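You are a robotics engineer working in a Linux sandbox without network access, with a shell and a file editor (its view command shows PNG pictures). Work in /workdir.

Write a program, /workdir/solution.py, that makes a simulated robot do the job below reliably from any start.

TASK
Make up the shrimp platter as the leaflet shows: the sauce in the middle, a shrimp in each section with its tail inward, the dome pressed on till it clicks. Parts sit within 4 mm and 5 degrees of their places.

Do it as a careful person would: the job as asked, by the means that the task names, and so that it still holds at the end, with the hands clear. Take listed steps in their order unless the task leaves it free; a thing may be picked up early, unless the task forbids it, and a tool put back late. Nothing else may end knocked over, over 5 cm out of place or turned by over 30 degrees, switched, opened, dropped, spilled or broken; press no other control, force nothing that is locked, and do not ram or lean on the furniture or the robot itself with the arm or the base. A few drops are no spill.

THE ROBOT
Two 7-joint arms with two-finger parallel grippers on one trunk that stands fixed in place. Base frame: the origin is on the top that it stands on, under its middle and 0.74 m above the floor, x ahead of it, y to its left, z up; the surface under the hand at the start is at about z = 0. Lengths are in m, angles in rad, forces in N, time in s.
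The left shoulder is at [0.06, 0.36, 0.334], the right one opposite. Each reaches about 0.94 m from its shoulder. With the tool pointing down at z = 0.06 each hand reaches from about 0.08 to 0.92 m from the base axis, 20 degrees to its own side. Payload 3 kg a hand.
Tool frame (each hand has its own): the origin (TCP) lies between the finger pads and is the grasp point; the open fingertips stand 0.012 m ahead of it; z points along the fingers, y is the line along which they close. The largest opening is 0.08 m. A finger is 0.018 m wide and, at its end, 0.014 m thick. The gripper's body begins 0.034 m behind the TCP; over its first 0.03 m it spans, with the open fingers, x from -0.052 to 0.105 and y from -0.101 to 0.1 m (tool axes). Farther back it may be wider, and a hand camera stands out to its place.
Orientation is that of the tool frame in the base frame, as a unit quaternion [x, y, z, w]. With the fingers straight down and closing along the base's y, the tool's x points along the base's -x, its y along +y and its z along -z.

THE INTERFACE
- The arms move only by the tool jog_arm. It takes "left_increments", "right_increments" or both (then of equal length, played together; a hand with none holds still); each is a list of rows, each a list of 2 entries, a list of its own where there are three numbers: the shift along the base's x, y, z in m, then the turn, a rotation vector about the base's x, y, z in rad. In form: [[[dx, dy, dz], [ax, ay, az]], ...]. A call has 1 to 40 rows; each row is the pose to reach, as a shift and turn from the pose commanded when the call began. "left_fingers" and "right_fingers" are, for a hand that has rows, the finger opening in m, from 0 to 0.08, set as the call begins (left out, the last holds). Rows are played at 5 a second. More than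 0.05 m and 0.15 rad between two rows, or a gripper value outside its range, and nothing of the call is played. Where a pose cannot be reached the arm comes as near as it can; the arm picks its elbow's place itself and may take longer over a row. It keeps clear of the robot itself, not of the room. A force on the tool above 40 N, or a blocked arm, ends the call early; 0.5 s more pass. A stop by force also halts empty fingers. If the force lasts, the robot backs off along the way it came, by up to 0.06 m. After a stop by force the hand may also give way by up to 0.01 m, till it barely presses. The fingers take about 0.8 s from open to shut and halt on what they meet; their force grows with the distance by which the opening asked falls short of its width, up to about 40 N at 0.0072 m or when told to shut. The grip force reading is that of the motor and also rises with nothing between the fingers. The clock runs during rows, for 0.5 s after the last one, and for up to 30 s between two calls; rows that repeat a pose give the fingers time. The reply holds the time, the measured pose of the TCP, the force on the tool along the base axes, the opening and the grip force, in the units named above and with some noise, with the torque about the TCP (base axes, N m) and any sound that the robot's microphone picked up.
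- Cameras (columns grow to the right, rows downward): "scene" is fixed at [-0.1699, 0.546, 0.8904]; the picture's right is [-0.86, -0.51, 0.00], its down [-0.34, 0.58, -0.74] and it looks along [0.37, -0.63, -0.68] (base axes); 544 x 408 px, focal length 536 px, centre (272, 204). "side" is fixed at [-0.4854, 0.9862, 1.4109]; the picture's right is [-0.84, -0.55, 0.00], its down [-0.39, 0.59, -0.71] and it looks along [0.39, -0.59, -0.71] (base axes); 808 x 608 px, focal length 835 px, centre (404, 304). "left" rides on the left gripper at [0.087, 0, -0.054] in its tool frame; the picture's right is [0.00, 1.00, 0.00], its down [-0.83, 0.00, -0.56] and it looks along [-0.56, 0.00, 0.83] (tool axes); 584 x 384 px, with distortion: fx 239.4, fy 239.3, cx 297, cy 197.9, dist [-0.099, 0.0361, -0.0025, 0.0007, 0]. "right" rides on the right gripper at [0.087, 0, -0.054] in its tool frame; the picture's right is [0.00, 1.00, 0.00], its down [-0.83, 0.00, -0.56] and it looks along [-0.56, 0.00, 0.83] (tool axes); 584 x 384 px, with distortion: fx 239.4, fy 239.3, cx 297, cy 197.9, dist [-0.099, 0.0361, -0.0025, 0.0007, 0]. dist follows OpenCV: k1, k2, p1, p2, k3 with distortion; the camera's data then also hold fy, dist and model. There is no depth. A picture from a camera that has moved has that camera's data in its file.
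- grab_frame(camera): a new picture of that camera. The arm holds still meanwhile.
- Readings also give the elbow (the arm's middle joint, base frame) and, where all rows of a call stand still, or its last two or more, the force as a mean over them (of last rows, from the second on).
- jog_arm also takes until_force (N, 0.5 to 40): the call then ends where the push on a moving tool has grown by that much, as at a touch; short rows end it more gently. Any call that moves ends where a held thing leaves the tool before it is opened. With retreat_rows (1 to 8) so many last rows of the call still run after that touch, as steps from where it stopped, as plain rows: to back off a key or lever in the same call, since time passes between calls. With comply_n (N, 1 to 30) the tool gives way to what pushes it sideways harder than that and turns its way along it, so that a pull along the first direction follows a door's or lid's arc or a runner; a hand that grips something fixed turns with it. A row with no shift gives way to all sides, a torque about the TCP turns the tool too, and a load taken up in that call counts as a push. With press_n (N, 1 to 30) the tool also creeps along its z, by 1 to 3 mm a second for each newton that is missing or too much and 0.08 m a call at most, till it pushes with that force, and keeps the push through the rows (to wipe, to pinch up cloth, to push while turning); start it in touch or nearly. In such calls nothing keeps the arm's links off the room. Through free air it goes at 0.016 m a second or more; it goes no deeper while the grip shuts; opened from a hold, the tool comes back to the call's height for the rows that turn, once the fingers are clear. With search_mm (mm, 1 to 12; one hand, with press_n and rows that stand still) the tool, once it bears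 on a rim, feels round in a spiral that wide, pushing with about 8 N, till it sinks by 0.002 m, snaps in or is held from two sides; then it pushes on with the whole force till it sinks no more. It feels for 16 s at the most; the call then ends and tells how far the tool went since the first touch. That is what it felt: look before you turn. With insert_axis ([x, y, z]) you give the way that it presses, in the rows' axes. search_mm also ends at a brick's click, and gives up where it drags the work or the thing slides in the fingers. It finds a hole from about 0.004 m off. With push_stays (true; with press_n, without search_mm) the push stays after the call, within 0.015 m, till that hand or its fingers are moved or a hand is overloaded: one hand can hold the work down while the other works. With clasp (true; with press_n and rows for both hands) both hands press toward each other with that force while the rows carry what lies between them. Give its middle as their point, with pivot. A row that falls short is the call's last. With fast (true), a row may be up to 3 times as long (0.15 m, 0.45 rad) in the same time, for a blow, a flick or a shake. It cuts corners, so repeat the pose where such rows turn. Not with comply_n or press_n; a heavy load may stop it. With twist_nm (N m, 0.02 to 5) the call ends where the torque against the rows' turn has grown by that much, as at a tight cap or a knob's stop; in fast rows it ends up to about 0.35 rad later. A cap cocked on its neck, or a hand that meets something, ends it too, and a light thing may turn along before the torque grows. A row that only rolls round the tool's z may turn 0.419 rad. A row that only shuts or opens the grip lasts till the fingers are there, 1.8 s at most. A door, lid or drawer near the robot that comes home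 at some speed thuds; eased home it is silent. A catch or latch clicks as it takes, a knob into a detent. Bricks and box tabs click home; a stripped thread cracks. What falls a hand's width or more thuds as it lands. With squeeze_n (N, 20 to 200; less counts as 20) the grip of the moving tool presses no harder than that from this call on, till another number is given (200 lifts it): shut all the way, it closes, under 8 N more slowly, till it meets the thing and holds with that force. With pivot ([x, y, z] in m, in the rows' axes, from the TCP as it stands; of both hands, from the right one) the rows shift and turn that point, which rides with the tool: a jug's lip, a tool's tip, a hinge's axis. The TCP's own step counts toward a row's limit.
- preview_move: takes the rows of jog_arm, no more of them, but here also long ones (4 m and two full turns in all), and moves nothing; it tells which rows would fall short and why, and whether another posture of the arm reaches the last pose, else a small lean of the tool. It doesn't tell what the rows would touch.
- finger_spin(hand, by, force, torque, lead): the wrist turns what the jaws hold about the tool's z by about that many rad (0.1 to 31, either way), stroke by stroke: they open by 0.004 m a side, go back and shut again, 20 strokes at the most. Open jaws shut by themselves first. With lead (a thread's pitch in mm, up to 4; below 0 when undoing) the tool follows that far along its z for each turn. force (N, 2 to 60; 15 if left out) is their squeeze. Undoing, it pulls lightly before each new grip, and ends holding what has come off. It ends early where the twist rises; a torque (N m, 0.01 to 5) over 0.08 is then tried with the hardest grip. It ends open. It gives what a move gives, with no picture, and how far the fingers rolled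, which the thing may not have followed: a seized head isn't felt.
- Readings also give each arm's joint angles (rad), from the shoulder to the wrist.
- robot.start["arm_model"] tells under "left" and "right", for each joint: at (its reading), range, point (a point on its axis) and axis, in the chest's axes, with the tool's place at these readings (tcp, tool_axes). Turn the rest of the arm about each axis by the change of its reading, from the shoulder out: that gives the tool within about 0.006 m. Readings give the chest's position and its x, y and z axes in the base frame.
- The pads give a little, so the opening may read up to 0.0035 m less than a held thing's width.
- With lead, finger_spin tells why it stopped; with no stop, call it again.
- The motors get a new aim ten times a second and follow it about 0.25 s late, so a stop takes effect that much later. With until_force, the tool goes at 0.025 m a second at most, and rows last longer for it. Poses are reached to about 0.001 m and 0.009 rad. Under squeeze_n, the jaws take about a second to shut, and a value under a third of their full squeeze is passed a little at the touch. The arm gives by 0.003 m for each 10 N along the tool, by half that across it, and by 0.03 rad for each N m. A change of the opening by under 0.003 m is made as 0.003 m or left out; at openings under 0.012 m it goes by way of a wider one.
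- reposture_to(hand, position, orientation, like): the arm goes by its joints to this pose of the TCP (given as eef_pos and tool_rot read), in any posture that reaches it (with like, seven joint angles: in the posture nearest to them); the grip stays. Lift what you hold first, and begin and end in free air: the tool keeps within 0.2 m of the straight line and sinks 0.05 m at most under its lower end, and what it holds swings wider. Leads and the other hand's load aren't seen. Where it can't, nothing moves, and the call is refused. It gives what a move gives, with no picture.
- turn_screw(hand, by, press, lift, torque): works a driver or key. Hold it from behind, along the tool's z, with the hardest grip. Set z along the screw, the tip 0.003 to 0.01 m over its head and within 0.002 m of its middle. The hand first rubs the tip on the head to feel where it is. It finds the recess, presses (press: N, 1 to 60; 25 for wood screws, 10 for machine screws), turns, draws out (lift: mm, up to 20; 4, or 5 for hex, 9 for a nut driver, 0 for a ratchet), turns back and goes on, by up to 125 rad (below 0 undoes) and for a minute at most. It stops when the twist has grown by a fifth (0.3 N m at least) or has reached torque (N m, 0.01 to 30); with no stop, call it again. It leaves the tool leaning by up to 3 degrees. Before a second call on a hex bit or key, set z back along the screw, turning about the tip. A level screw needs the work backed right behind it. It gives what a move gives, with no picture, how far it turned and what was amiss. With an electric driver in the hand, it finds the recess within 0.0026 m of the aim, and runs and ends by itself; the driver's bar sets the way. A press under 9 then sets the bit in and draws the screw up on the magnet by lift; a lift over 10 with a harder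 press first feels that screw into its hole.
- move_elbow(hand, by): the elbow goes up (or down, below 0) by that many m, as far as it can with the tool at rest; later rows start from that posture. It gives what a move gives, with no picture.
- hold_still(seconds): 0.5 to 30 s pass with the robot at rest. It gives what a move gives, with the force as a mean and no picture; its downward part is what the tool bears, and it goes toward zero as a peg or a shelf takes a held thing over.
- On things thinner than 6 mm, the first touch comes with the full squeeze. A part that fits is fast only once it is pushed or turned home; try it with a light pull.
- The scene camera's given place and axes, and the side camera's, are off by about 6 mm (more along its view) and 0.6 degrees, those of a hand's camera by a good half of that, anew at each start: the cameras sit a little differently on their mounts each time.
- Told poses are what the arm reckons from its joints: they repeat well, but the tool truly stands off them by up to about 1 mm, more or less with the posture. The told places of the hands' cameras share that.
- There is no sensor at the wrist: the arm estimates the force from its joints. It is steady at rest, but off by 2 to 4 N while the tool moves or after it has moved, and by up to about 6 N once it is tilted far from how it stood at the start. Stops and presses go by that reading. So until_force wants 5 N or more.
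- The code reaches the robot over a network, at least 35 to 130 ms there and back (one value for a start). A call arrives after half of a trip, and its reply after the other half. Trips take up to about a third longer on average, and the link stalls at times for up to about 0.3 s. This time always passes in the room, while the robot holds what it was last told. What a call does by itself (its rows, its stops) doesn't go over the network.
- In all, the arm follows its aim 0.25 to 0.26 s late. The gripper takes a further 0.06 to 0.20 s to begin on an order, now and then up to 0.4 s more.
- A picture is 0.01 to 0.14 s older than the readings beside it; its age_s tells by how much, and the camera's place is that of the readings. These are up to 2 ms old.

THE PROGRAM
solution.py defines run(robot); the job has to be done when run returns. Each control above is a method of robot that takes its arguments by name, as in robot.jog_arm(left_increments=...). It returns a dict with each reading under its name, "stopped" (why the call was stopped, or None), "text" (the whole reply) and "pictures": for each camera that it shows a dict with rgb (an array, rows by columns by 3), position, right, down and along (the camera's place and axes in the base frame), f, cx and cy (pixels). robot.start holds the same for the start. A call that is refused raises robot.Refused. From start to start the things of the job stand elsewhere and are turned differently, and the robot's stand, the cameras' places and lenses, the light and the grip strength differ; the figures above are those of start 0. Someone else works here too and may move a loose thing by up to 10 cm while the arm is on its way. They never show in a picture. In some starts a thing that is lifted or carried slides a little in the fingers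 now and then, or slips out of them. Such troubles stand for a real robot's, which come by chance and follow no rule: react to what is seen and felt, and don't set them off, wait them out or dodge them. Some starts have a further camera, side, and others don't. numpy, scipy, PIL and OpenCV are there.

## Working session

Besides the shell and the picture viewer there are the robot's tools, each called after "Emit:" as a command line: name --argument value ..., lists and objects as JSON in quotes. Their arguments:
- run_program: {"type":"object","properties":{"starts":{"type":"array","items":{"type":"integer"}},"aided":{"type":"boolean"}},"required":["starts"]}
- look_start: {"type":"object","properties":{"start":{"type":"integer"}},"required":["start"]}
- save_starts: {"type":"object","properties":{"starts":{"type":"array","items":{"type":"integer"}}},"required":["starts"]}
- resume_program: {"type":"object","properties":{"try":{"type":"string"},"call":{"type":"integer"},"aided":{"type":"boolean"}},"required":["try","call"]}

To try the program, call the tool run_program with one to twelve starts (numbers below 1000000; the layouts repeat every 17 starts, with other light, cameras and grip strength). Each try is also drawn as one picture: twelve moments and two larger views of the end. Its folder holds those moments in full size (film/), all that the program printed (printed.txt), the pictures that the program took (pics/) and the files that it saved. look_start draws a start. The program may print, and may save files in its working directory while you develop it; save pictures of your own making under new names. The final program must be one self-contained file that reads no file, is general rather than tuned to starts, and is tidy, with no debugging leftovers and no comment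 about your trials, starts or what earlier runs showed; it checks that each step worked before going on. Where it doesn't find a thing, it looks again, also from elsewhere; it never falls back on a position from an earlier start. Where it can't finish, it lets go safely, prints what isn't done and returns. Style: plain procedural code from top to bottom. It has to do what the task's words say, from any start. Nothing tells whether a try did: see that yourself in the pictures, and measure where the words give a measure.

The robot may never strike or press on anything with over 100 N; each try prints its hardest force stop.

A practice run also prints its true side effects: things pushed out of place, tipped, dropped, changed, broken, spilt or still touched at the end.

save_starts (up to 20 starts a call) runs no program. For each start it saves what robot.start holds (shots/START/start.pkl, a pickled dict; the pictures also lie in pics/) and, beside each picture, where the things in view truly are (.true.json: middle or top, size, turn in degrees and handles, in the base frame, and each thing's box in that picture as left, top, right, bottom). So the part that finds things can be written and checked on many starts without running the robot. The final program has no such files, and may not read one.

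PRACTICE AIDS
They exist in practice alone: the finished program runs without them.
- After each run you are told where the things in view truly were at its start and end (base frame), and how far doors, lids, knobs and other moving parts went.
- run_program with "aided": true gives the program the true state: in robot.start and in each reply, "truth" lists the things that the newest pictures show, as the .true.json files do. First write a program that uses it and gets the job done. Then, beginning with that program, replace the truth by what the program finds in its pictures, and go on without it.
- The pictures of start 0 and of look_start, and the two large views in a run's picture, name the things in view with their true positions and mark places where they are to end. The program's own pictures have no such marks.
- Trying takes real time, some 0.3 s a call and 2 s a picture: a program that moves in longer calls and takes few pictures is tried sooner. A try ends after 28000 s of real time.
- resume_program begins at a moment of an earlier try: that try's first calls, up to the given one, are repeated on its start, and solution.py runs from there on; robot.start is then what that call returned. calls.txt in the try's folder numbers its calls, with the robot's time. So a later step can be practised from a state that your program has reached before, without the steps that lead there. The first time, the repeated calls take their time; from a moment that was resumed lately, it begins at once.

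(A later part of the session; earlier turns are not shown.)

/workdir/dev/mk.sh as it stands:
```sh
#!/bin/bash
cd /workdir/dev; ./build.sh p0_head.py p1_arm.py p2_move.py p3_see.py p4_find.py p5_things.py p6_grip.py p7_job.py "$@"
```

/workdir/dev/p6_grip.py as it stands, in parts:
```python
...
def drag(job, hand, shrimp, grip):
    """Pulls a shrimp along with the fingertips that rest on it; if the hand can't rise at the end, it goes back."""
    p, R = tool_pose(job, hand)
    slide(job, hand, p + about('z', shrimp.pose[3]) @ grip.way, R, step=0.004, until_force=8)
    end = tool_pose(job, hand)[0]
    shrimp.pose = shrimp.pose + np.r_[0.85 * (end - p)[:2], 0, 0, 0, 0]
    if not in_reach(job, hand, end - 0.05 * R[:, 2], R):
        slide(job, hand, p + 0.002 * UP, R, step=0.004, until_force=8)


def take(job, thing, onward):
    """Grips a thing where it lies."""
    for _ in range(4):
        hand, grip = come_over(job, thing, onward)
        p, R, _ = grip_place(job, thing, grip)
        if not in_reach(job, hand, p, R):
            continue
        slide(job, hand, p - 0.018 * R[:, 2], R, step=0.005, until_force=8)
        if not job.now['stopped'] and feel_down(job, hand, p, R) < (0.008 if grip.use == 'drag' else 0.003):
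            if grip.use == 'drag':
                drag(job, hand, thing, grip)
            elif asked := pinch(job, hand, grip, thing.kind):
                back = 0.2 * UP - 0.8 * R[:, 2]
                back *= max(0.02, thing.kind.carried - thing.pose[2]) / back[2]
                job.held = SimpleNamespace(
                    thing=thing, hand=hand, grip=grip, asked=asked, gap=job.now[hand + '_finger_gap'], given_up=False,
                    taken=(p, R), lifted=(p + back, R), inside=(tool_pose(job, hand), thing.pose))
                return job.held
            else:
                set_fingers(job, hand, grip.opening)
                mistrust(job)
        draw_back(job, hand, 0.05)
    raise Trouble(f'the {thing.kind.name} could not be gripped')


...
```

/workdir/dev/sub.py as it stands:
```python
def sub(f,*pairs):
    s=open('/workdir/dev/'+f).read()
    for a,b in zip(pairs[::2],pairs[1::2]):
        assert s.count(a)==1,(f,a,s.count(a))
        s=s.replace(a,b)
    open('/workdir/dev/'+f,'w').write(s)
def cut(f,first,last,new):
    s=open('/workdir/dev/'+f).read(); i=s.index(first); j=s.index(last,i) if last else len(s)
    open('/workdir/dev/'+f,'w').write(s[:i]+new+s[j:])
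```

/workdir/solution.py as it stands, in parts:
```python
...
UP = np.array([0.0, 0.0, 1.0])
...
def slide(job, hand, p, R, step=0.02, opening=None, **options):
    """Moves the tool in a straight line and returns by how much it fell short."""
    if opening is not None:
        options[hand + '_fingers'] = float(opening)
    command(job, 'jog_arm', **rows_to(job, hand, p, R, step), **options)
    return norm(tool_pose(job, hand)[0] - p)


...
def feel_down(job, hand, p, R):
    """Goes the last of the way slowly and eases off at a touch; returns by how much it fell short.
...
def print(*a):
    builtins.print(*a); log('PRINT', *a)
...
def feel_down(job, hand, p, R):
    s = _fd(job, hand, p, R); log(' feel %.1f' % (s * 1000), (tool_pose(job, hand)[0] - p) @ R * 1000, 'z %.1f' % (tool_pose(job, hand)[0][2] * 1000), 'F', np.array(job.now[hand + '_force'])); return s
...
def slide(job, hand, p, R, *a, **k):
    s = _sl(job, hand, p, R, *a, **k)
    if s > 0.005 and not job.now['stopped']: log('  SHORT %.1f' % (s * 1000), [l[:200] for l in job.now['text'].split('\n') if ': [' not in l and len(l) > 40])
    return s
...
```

```bash
cd /workdir/dev; cp -r /workdir/dev /tmp/dev_bak_d 2>/dev/null; mkdir -p /workdir/dev_bak_d; cp p?_*.py /workdir/dev_bak_d/; cat > fix15.py <<'E'
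from sub import *
sub('p6_grip.py',
"        slide(job, hand, p + 0.002 * UP, R, step=0.004, until_force=8)\n",
"        slide(job, hand, p + 0.002 * UP, R, step=0.004)\n",
"""        if not job.now['stopped'] and feel_down(job, hand, p, R) < (0.008 if grip.use == 'drag' else 0.003):
""",
"""        astride = grip.use == 'drag' and grip.opening > 0
        if not job.now['stopped'] and feel_down(job, hand, p, R) < (0.008 if astride else 0.003):
""")
E
python3 fix15.py; awk 'length>120' p?_*.py; ./mk.sh; wc /workdir/solution.py; python3 -m pyflakes /workdir/solution.py 2>&1 | head; cat p3_see.py p4_find.py
```

```text
 1640 10431 78751 /workdir/solution.py
python3.13: No module named pyflakes
# ---------------------------------------------------------------- pictures and outlines

def circles(*rings):
    """Level rings, one for each (radius, height)."""
    angle = np.linspace(0, 2 * np.pi, 72, endpoint=False)
    return np.array([np.c_[r * np.cos(angle), r * np.sin(angle), np.full(72, z)] for r, z in rings])


def shrimp_rings():
    """Cross-sections from head to tail: inner x, y, outer x, y, height of the middle, half thickness (mm)."""
    cuts = np.array([[8.4, -13.5, 24.8, -19.4, 6.8, 7.9], [7.7, -11.2, 28.3, -10.4, 7.6, 9.2],
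                     [7.4, -6.1, 26, 2, 7.6, 8.8], [5.9, -3.1, 20.5, 10.3, 7.5, 8.5],
                     [1.3, 0.8, 10.8, 17.2, 7.1, 8.4], [-2.3, 1.8, -1, 18.5, 6.4, 7.5],
                     [-6, 1.8, -9.2, 16.6, 5.8, 6.6], [-10.9, -0.1, -18.1, 10.8, 5.1, 5.8],
                     [-14.1, -2, -21.6, 5.1, 4, 4.7], [-16.5, -5.3, -24.6, -3.4, 3.4, 3.4],
                     [-15.5, -9.4, -27.8, -12.1, 3.6, 2.4], [-14.7, -13.9, -27, -17.5, 1.6, 0.9]]) / 1000
    inner, outer = cuts[:, None, [0, 1, 4]], cuts[:, None, [2, 3, 4]]
    angle = np.linspace(0, 2 * np.pi, 24, endpoint=False)[:, None]
    return (inner + outer) / 2 + (outer - inner) / 2 * np.cos(angle) + cuts[:, 5, None, None] * np.sin(angle) * UP


# A shape is a chain of rings, with the tone in which it stands out and the least step of that tone at its edge.
# Its pose is x, y, z of the middle of its foot, the turn about its own axis, and its lean about x and y.
SHRIMP = SimpleNamespace(rings=shrimp_rings(), tone='pink', step=0.04)
UPTURNED = SimpleNamespace(rings=SHRIMP.rings * [1, -1, -1] + 0.0154 * UP, tone='pink', step=0.04)
PLATTER = SimpleNamespace(rings=circles((0.120, 0), (0.134, 0.014), (0.120, 0.024)), tone='blue', step=0.15)
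CUP_LID = SimpleNamespace(rings=circles((0.0277, 0.0363), (0.0277, 0.0368)), tone='white', step=0.1)
DOME_RIM = SimpleNamespace(rings=circles((0.130, 0), (0.130, 0.007)), tone='white', step=0.04)
DOME_KNOB = SimpleNamespace(rings=circles((0.013, 0.066), (0.015, 0.084)), tone='white', step=0.06)
# The entries of a pose that a fit may change.
ACROSS, FLAT, ROUND, FREE = [0, 1], [0, 1, 3], [0, 1, 2, 4, 5], [0, 1, 2, 3, 4, 5]


def axes_of(pose):
    return Rotation.from_rotvec([pose[4], pose[5], 0]).as_matrix() @ about('z', pose[3])


def placed(pose, points):
    return pose[:3] + np.asarray(points) @ axes_of(pose).T


def lean_of(pose):
    return norm(pose[4:])


def read_picture(job, hand, shot):
    """A picture with its tones against the table's wood, and a mask of the part that the hand doesn't hide."""
    rgb = cv2.GaussianBlur(shot['rgb'].astype(np.float32), (0, 0), 0.7)
    log = np.log(rgb + 6)
    if hand not in job.wood:
        yellow = (log[..., 0] - log[..., 2])[:260]
        job.wood[hand] = np.median(log[:260][yellow > np.percentile(yellow, 65)], 0)
    red, green, blue = np.moveaxis(log - job.wood[hand], 2, 0)
    red += np.clip((rgb[..., 0] - 235) / 15, 0, 1) * np.maximum(green - red, 0)  # red is the first to burn out
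    p, R = tool_pose(job, hand)
    picture = SimpleNamespace(
        mount=job.mount[hand], position=p + R @ CAMERA_ON_TOOL, axes=R @ CAMERA_AXES,
        focal=np.array([shot['f'], shot.get('fy', shot['f'])]), centre=np.array([shot['cx'], shot['cy']]) - 0.5,
        dist=shot.get('dist', np.zeros(5)), rgb=rgb, white=log.min(2) - job.wood[hand].min(), blue=blue - red,
        pink=red - 1.5 * green + 0.5 * blue, free=np.zeros(rgb.shape[:2], np.float32))
    picture.free[3:-3, 3:-3] = 1
    half = job.now[hand + '_finger_gap'] / 2
    parts = [[[x, s * (half + y), z] for x in (-0.013, 0.013)
              for y, z in ((-0.004, 0.015), (0.017, 0.015), (-0.004, -0.034), (0.04, -0.034))] for s in (-1, 1)]
    parts += [[[x, y, z] for x in (-0.02, 0.03) for y in (edge, edge + 0.04) for z in (-0.032, -0.06)]
              for edge in (-0.08, -0.04, 0, 0.04)]
    for part in parts:
        corners = project(picture, p + np.array(part) @ R.T)
        cv2.fillConvexPoly(picture.free, cv2.convexHull(corners.round().astype(np.int32)), 0)
    return picture


def take_picture(job, hand):
    command(job, 'hold_still', seconds=0.5)
    return read_picture(job, hand, job.robot.grab_frame(camera=hand)['pictures'][hand])


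def look_from(job, hand, camera, yaw, pitch):
    """A list with a picture from this place of the camera; it is empty if the arm can't get there."""
    R = pointing_down(yaw, pitch)
    cost, q = easiest_posture(job, hand, camera - R @ CAMERA_ON_TOOL, R)
    if cost > 6:
        return []
    travel(job, hand, q)
    if job.now[hand + '_finger_gap'] < 0.07:
        set_fingers(job, hand, 0.08)
    return [take_picture(job, hand)]


def project(picture, P):
    """Pixel places of points; picture.mount tells how the camera truly sits, as a shift and a turn."""
    local = (P - picture.position) @ picture.axes - picture.mount[:3]
    local = local @ Rotation.from_rotvec(picture.mount[3:]).as_matrix()
    xy = local[..., :2] / np.maximum(local[..., 2:], 0.01)
    x, y = xy[..., 0], xy[..., 1]
    k1, k2, p1, p2, k3 = picture.dist
    r2 = np.minimum(x * x + y * y, 4)
    gain = 1 + r2 * (k1 + r2 * (k2 + r2 * k3))
    bent = np.stack([x * gain + 2 * p1 * x * y + p2 * (r2 + 2 * x * x),
                     y * gain + 2 * p2 * x * y + p1 * (r2 + 2 * y * y)], -1)
    return np.clip(picture.centre + picture.focal * bent, -3000, 3000)


def pixels(image, uv):
    uv = uv.astype(np.float32)
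    return cv2.remap(image, uv[..., 0], uv[..., 1], cv2.INTER_LINEAR)


def outline(picture, shape, pose):
    """Points of a shape that lie on its outline in the picture, with their pixel places and outward normals."""
    count = shape.rings.shape[1]
    points = shape.rings.reshape(-1, 3)
    uv = project(picture, placed(pose, points))
    hulls = [first + cv2.convexHull(uv[first:first + 2 * count].astype(np.float32), returnPoints=False)[:, 0]
             for first in range(0, len(points) - count, count)]
    found = []
    for hull in hulls:
        after = np.roll(hull, -1)
        sides = uv[after] - uv[hull]
        length = norm(sides, axis=1) + 1e-9
        along = np.r_[0, np.cumsum(length)]
        marks = np.arange(1e-6, along[-1], 2.0)
        k = np.searchsorted(along, marks) - 1
        part = ((marks - along[k]) / length[k])[:, None]
        found.append(np.c_[points[hull[k]] * (1 - part) + points[after[k]] * part,
                           uv[hull[k]] + sides[k] * part, sides[k, ::-1] * [1, -1] / length[k, None]])
    found = np.concatenate(found)
    found = found[pixels(picture.free, found[None, :, 3:5])[0] > 0.99]
    for hull in hulls:
        normals = (np.roll(uv[hull], -1, 0) - uv[hull])[:, ::-1] * [1, -1]
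        found = found[((found[:, 3:5] + 0.3 * found[:, 5:]) @ normals.T > (uv[hull] * normals).sum(1)).any(1)]
    found = found[::1 + len(found) // 300]
    return found[:, :3], found[:, 3:5], found[:, 5:]


def find_edges(picture, shape, pose, reach):
    """For each point of the outline: the edge within reach pixels across it, and whether that edge is clear."""
    points, uv, normals = outline(picture, shape, pose)
    if not len(points):
        return points, uv, normals, np.zeros(0, bool)
    across = np.arange(-reach - 4, reach + 4.01, 0.25)
    lines = uv[:, None] + across[:, None] * normals[:, None]
    tone = pixels(getattr(picture, shape.tone), lines)
    if shape.tone == 'pink':
        tone = np.minimum(tone, np.percentile(tone[:, :8], 60))
    step = ndimage.correlate1d(tone, np.r_[np.ones(10), 0, -np.ones(10)] / 10, axis=1)[:, 12:-12]
    rough = across[12:-12][(step * np.exp(-0.2 * (across[12:-12] / reach) ** 2)).argmax(1)]
    colour = pixels(picture.rgb, lines)
    if shape.tone == 'pink':
        colour -= 0.8 * colour.mean(2, keepdims=True)
    slope = norm(colour[:, 4:] - colour[:, :-4], axis=2) * np.exp(-0.5 * ((across[2:-2] - rough[:, None]) / 1.7) ** 2)
    fine = across[2:-2][slope.argmax(1)]
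    return points, uv + fine[:, None] * normals, normals, step.max(1) > shape.step


def misses(picture, pose, edges):
    points, uv, normals, clear = edges
    return ((project(picture, placed(pose, points)) - uv) * normals).sum(1)[clear]


def softened(errors, scale):
    """Errors that count less and less as they grow beyond a scale."""
    return np.sign(errors) * scale * np.sqrt(np.log1p((errors / scale) ** 2))


def fit(pictures, shapes, pose, free, reaches=(8, 5, 3, 2)):
    """Moves the free entries of a pose till the outline lies on the edges; also returns the share of it that does.

    Blur and shadows make a shrimp look thicker or thinner all round; that swell is found along with its pose.
    """
    pose, swell = np.array(pose, float), 0.0
    pairs = [(picture, shape) for picture in pictures for shape in shapes]
    unit = np.array([0.001, 0.001, 0.001, 0.04, 0.04, 0.04])[free]
    stiffness = np.r_[np.full(len(free), 0.2), 1 if shapes[0].tone == 'pink' else 100]
    for reach in reaches:
        edges = [find_edges(picture, shape, pose, reach) for picture, shape in pairs]
        if sum(edge[3].sum() for edge in edges) < 20:
            return pose, 0.0

        def errors(change):
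            trial = pose.copy()
            trial[free] += change[:-1] * unit
            off = np.concatenate([misses(pair[0], trial, edge) for pair, edge in zip(pairs, edges)]) + change[-1]
            return np.r_[softened(off, 0.25 * reach), stiffness * change]
        change = least_squares(errors, np.zeros(len(free) + 1), max_nfev=12).x
        pose[free] += change[:-1] * unit
        swell = change[-1]
    edges = [find_edges(picture, shape, pose, 4) for picture, shape in pairs]
    near = sum((abs(misses(pair[0], pose, edge) + swell) < 1.1).sum() for pair, edge in zip(pairs, edges))
    return pose, near / max(sum(len(edge[0]) for edge in edges), 40)


# ---------------------------------------------------------------- finding the things

def grid(middle, half, cell):
    """x, y of the cells of a map."""
    xs, ys = (np.arange(m - h, m + h + cell / 2, cell) for m, h in zip(middle, half))
    return np.stack(np.meshgrid(xs, ys, indexing='ij'), -1)


TABLE_CELL = 0.002
TABLE = grid((0.35, 0.06), (0.39, 0.74), TABLE_CELL)


def plan_view(pictures, tone, cells, height):
    """A tone on a level plane, and where it was seen; steep views count most."""
    P = np.dstack([cells, np.full(cells.shape[:2], height)])
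    total = weights = 0
    for picture in pictures:
        uv = project(picture, P)
        rays = P - picture.position
        weight = (pixels(picture.free, uv) > 0.99) * (rays[..., 2] / norm(rays, axis=2)) ** 16
        total = total + weight * pixels(getattr(picture, tone), uv)
        weights = weights + weight
    return (total / (weights + 1e-12)).astype(np.float32), weights > 1e-6


def match(view, seen, inside, around, faint, enough=0.8):
    """How well a view is high on one mask and low on the other, from -1 to 1; contrast under faint counts less."""
    def moments(mask):
        weight, first, second = (cv2.filter2D(seen * view ** power, -1, np.float32(mask / mask.sum()),
                                              borderType=cv2.BORDER_CONSTANT) for power in range(3))
        return weight, first / (weight + 1e-4), second / (weight + 1e-4)
    (seen_inside, high, high_square), (seen_around, low, low_square) = moments(inside), moments(around)
    spread = (high_square + low_square) / 2 - ((high + low) / 2) ** 2
    score = (high - low) / 2 / np.sqrt(np.maximum(spread, 0) + faint ** 2)
    return score * (np.minimum(seen_inside, seen_around) > enough)


def band(inner, outer, size, cell):
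    radius = norm(grid((0, 0), [cell * round(size / cell)] * 2, cell), axis=2)
    return (radius >= inner) & (radius < outer)


def best_cell(score, cells):
    return cells[np.unravel_index(score.argmax(), score.shape)], score.max()


def level_pose(xy, z=0.0, yaw=0.0):
    return np.array([xy[0], xy[1], z, yaw, 0, 0])


def on_table(job, cells):
    """The cells that lie before the leaflet and the wall and beside the robot."""
    clear = room_gap(job, np.dstack([cells, np.zeros(cells.shape[:2])])) > 0.008
    return clear & (beside_feet(cells) > -0.005) & (norm(cells, axis=2) > 0.055)


def find_leaflet(job, pictures):
    """The foot of the leaflet: a straight edge from wood to paper, 0.42 m long, with blue print behind it."""
    blue, seen = plan_view(pictures, 'blue', TABLE, 0.0)
    paper = np.float32((blue > 0.2) & (blue < 0.8)) - np.float32(blue > 0.8) * 0.5
    printed = np.roll(ndimage.uniform_filter(np.float32(blue > 0.8), (30, 200)), -25, axis=0) > 0.03
    likely = printed & (abs(TABLE[..., 0] - 0.49) < 0.15) & (abs(TABLE[..., 1]) < 0.55)
    best = (0.5, None)
    for yaw in np.radians(np.arange(-8, 8.1, 1)):
        x, y = np.moveaxis(grid((0, 0), (0.06, 0.26), TABLE_CELL) @ about('z', yaw)[:2, :2], 2, 0)
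        inside = (x >= 0) & (x < 0.012) & (abs(y) < 0.21)
        around = (x > -0.012) & (x < 0.012) & (abs(y) < 0.25) & ~inside
        xy, score = best_cell(match(paper, seen, inside, around, 0.1) * likely, TABLE)
        if score > best[0]:
            best = score, SimpleNamespace(foot=np.r_[xy, 0], yaw=yaw, half_width=0.215)
    return best[1]


def spot_platter(job, pictures):
    cells = TABLE[::2, ::2]
    blue, seen = plan_view(pictures, 'blue', cells, 0.014)
    score = match(np.clip(blue, 0, 1.5), seen, band(0.1, 0.13, 0.16, 0.004), band(0.138, 0.155, 0.16, 0.004), 0.5)
    xy, score = best_cell(score * on_table(job, cells), cells)
    if score < 0.5:
        raise Trouble('the platter is not seen')
    return level_pose(xy)


def section_angle(pictures, platter):
    """The direction of one of the platter's sections: halfway between two ribs."""
    angle = np.radians(np.arange(0, 360, 0.25))
    ring = np.c_[np.cos(angle), np.sin(angle), 0 * angle]
    P = platter[:3] + np.arange(0.045, 0.112, 0.002)[:, None, None] * ring + 0.0105 * UP
    profile = 0
    for picture in pictures:
        uv = project(picture, P)
        light = np.log(pixels(picture.rgb, uv).sum(2) + 20)
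        plain = (pixels(picture.free, uv) > 0.99) & (pixels(picture.blue, uv) > 0.8)
        plain = ndimage.minimum_filter(plain, (3, 21), mode='wrap')
        slope = np.minimum(abs(np.roll(light, 1, 1) - np.roll(light, -1, 1)), 0.15) * plain
        profile = profile + slope.reshape(-1, 180).sum(0) / (plain.reshape(-1, 180).sum(0) + 10)
    return angle[ndimage.gaussian_filter1d(profile, 6, mode='wrap').argmax()] - np.pi / 8


def calibrate(job, pictures, platter):
    """Finds how the cameras sit on the hands, from the platter's outline in views from several sides."""
    platter = platter.copy()
    mounts = [job.mount[hand] for hand in SIDE]
    expected = np.array([0.002, 0.002, 0.004, 0.006, 0.006, 0.006])
    for reach in (10, 6, 3, 2):
        edges = [find_edges(picture, PLATTER, platter, reach) for picture in pictures]

        def errors(x):
            platter[:2], mounts[0][:], mounts[1][:] = x[:2], x[2:8], x[8:]
            off = np.concatenate([misses(picture, platter, edge) for picture, edge in zip(pictures, edges)])
            return np.r_[0.25 * softened(off, 0.2 * reach), mounts[0] / expected, mounts[1] / expected]
        errors(least_squares(errors, np.r_[platter[:2], mounts[0], mounts[1]], x_scale=0.001, max_nfev=15).x)
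    return platter


def bluer_than_wood(job, pictures, by):
    blue, seen = plan_view(pictures, 'blue', TABLE, 0.008)
    off_platter = norm(TABLE - job.platter[:2], axis=2) > 0.142
    return (cv2.medianBlur(blue, 5) > by) & seen & on_table(job, TABLE) & off_platter


def find_board(job, pictures):
    """The cutting board, as a rectangle."""
    patches, count = ndimage.label(ndimage.binary_opening(bluer_than_wood(job, pictures, 0.65), iterations=4))
    boxes = [cv2.minAreaRect(TABLE[patches == k + 1].astype(np.float32)) for k in range(count)]
    boxes = [box for box in boxes if norm(np.sort(box[1]) - [0.255, 0.28]) < 0.05]
    if not boxes:
        return None
    middle, size, turn = min(boxes, key=lambda box: norm(np.sort(box[1]) - [0.255, 0.28]))
    return SimpleNamespace(middle=np.array(middle), half=np.array(size) / 2, axes=about('z', np.radians(turn))[:2, :2])


def find_clutter(job, pictures):
    """A map of what stands on the table and isn't part of the job."""
    other = bluer_than_wood(job, pictures, 0.25) & ~on_board(job.board, TABLE, 0.01)
    for thing in things(job):
        other &= norm(TABLE - thing.pose[:2], axis=2) > thing.kind.radius + 0.005
    return ndimage.binary_erosion(ndimage.binary_closing(other, iterations=10), iterations=4)


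def on_board(board, xy, margin):
    return (abs((xy - board.middle) @ board.axes) < board.half + margin).all(-1)


def spot_cup(job, pictures, cells):
    white, seen = plan_view(pictures, 'white', cells, 0.042)
    score = match(white, seen, band(0.019, 0.026, 0.04, TABLE_CELL), band(0.03, 0.037, 0.04, TABLE_CELL), 0.1)
    xy, score = best_cell(score * on_table(job, cells), cells)
    return [SimpleNamespace(kind=A_CUP, pose=level_pose(xy, 0.006), score=score)] if score > 0.5 else []


def spot_dome(job, pictures, cells):
    """What looks most like the dome's rim and knob, on the table and at two heights over it."""
    beside = band(0.116, 0.122, 0.14, TABLE_CELL) | band(0.132, 0.138, 0.14, TABLE_CELL)
    found = []
    for height in (0, 0.014, 0.028):
        white, seen = plan_view(pictures, 'white', cells, height + 0.005)
        rim = match(np.clip(white - cv2.GaussianBlur(white, (0, 0), 4), -0.15, 0.15), seen,
                    band(0.125, 0.129, 0.14, TABLE_CELL), beside, 0.01, 0.5)
        white, seen = plan_view(pictures, 'white', cells, height + 0.08)
        knob = match(white, seen, band(0, 0.012, 0.03, TABLE_CELL), band(0.02, 0.028, 0.03, TABLE_CELL), 0.05, 0.5)
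        xy, score = best_cell((rim + ndimage.maximum_filter(knob, 3)) * on_table(job, cells), cells)
        if score > 0.8:
            found.append(SimpleNamespace(kind=A_DOME, pose=level_pose(xy, height)))
    return found


def plan_mask(shape, yaw):
    half = round(0.042 / TABLE_CELL)
    mask = np.zeros((2 * half + 1,) * 2, np.uint8)
    corners = ((shape.rings @ about('z', yaw).T)[..., 1::-1] / TABLE_CELL + half) * 16
    for k in range(len(corners) - 1):
        cv2.fillConvexPoly(mask, cv2.convexHull(corners[k:k + 2].reshape(-1, 2).astype(np.int32)), 1, shift=4)
    return mask > 0


def spot_shrimps(job, pictures, cells, least=0.55, enough=0.45):
    """What looks like a shrimp, either side up, the best first."""
    pink, seen = plan_view(pictures, 'pink', cells, 0.012)
    pink = np.clip(cv2.GaussianBlur(pink, (0, 0), 0.8), -0.1, 0.2)
    ways = [(kind, yaw) for kind in (A_SHRIMP, AN_UPTURNED_SHRIMP) for yaw in np.radians(np.arange(0, 360, 10))]
    score, way = np.zeros(pink.shape), np.zeros(pink.shape, int)
    for k, (kind, yaw) in enumerate(ways):
        mask = plan_mask(kind.shapes[0], yaw)
        around = (ndimage.distance_transform_edt(~mask) < 5) & ~ndimage.binary_dilation(mask)
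        alike = match(pink, seen, ndimage.binary_erosion(mask), around, 0.03, enough)
        way[alike > score] = k
        score = np.maximum(score, alike)
    score *= on_table(job, cells)
    found = []
    while score.max() > least:
        peak = np.unravel_index(score.argmax(), score.shape)
        kind, yaw = ways[way[peak]]
        found.append(SimpleNamespace(kind=kind, pose=level_pose(cells[peak], 0.005, yaw), score=score[peak], views=0))
        score[norm(cells - cells[peak], axis=2) < 0.028] = 0
    return found
```

```bash
cd /workdir; python3 - <<'E'
import ast,builtins
s=open('solution.py').read(); t=ast.parse(s)
defs=[n.name for n in t.body if isinstance(n,(ast.FunctionDef,ast.ClassDef))]+[x.id for n in t.body if isinstance(n,ast.Assign) for tg in n.targets for x in ast.walk(tg) if isinstance(x,ast.Name)]
used={}
for n in ast.walk(t):
    if isinstance(n,ast.Name) and isinstance(n.ctx,ast.Load): used[n.id]=used.get(n.id,0)+1
print('unused',[d for d in defs if d not in used])
import re
print([l for l in s.splitlines() if 'print(' in l or 'truth' in l or 'open(' in l])
E
cp solution.py dev/final_c.py
```

```text
unused ['run']
["            print('The shrimp platter is made up and its dome has clicked home.')", "            print(f'{trouble}; looking again')", "    print('Not done:', '; '.join(still_to_do(job)))"]
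```

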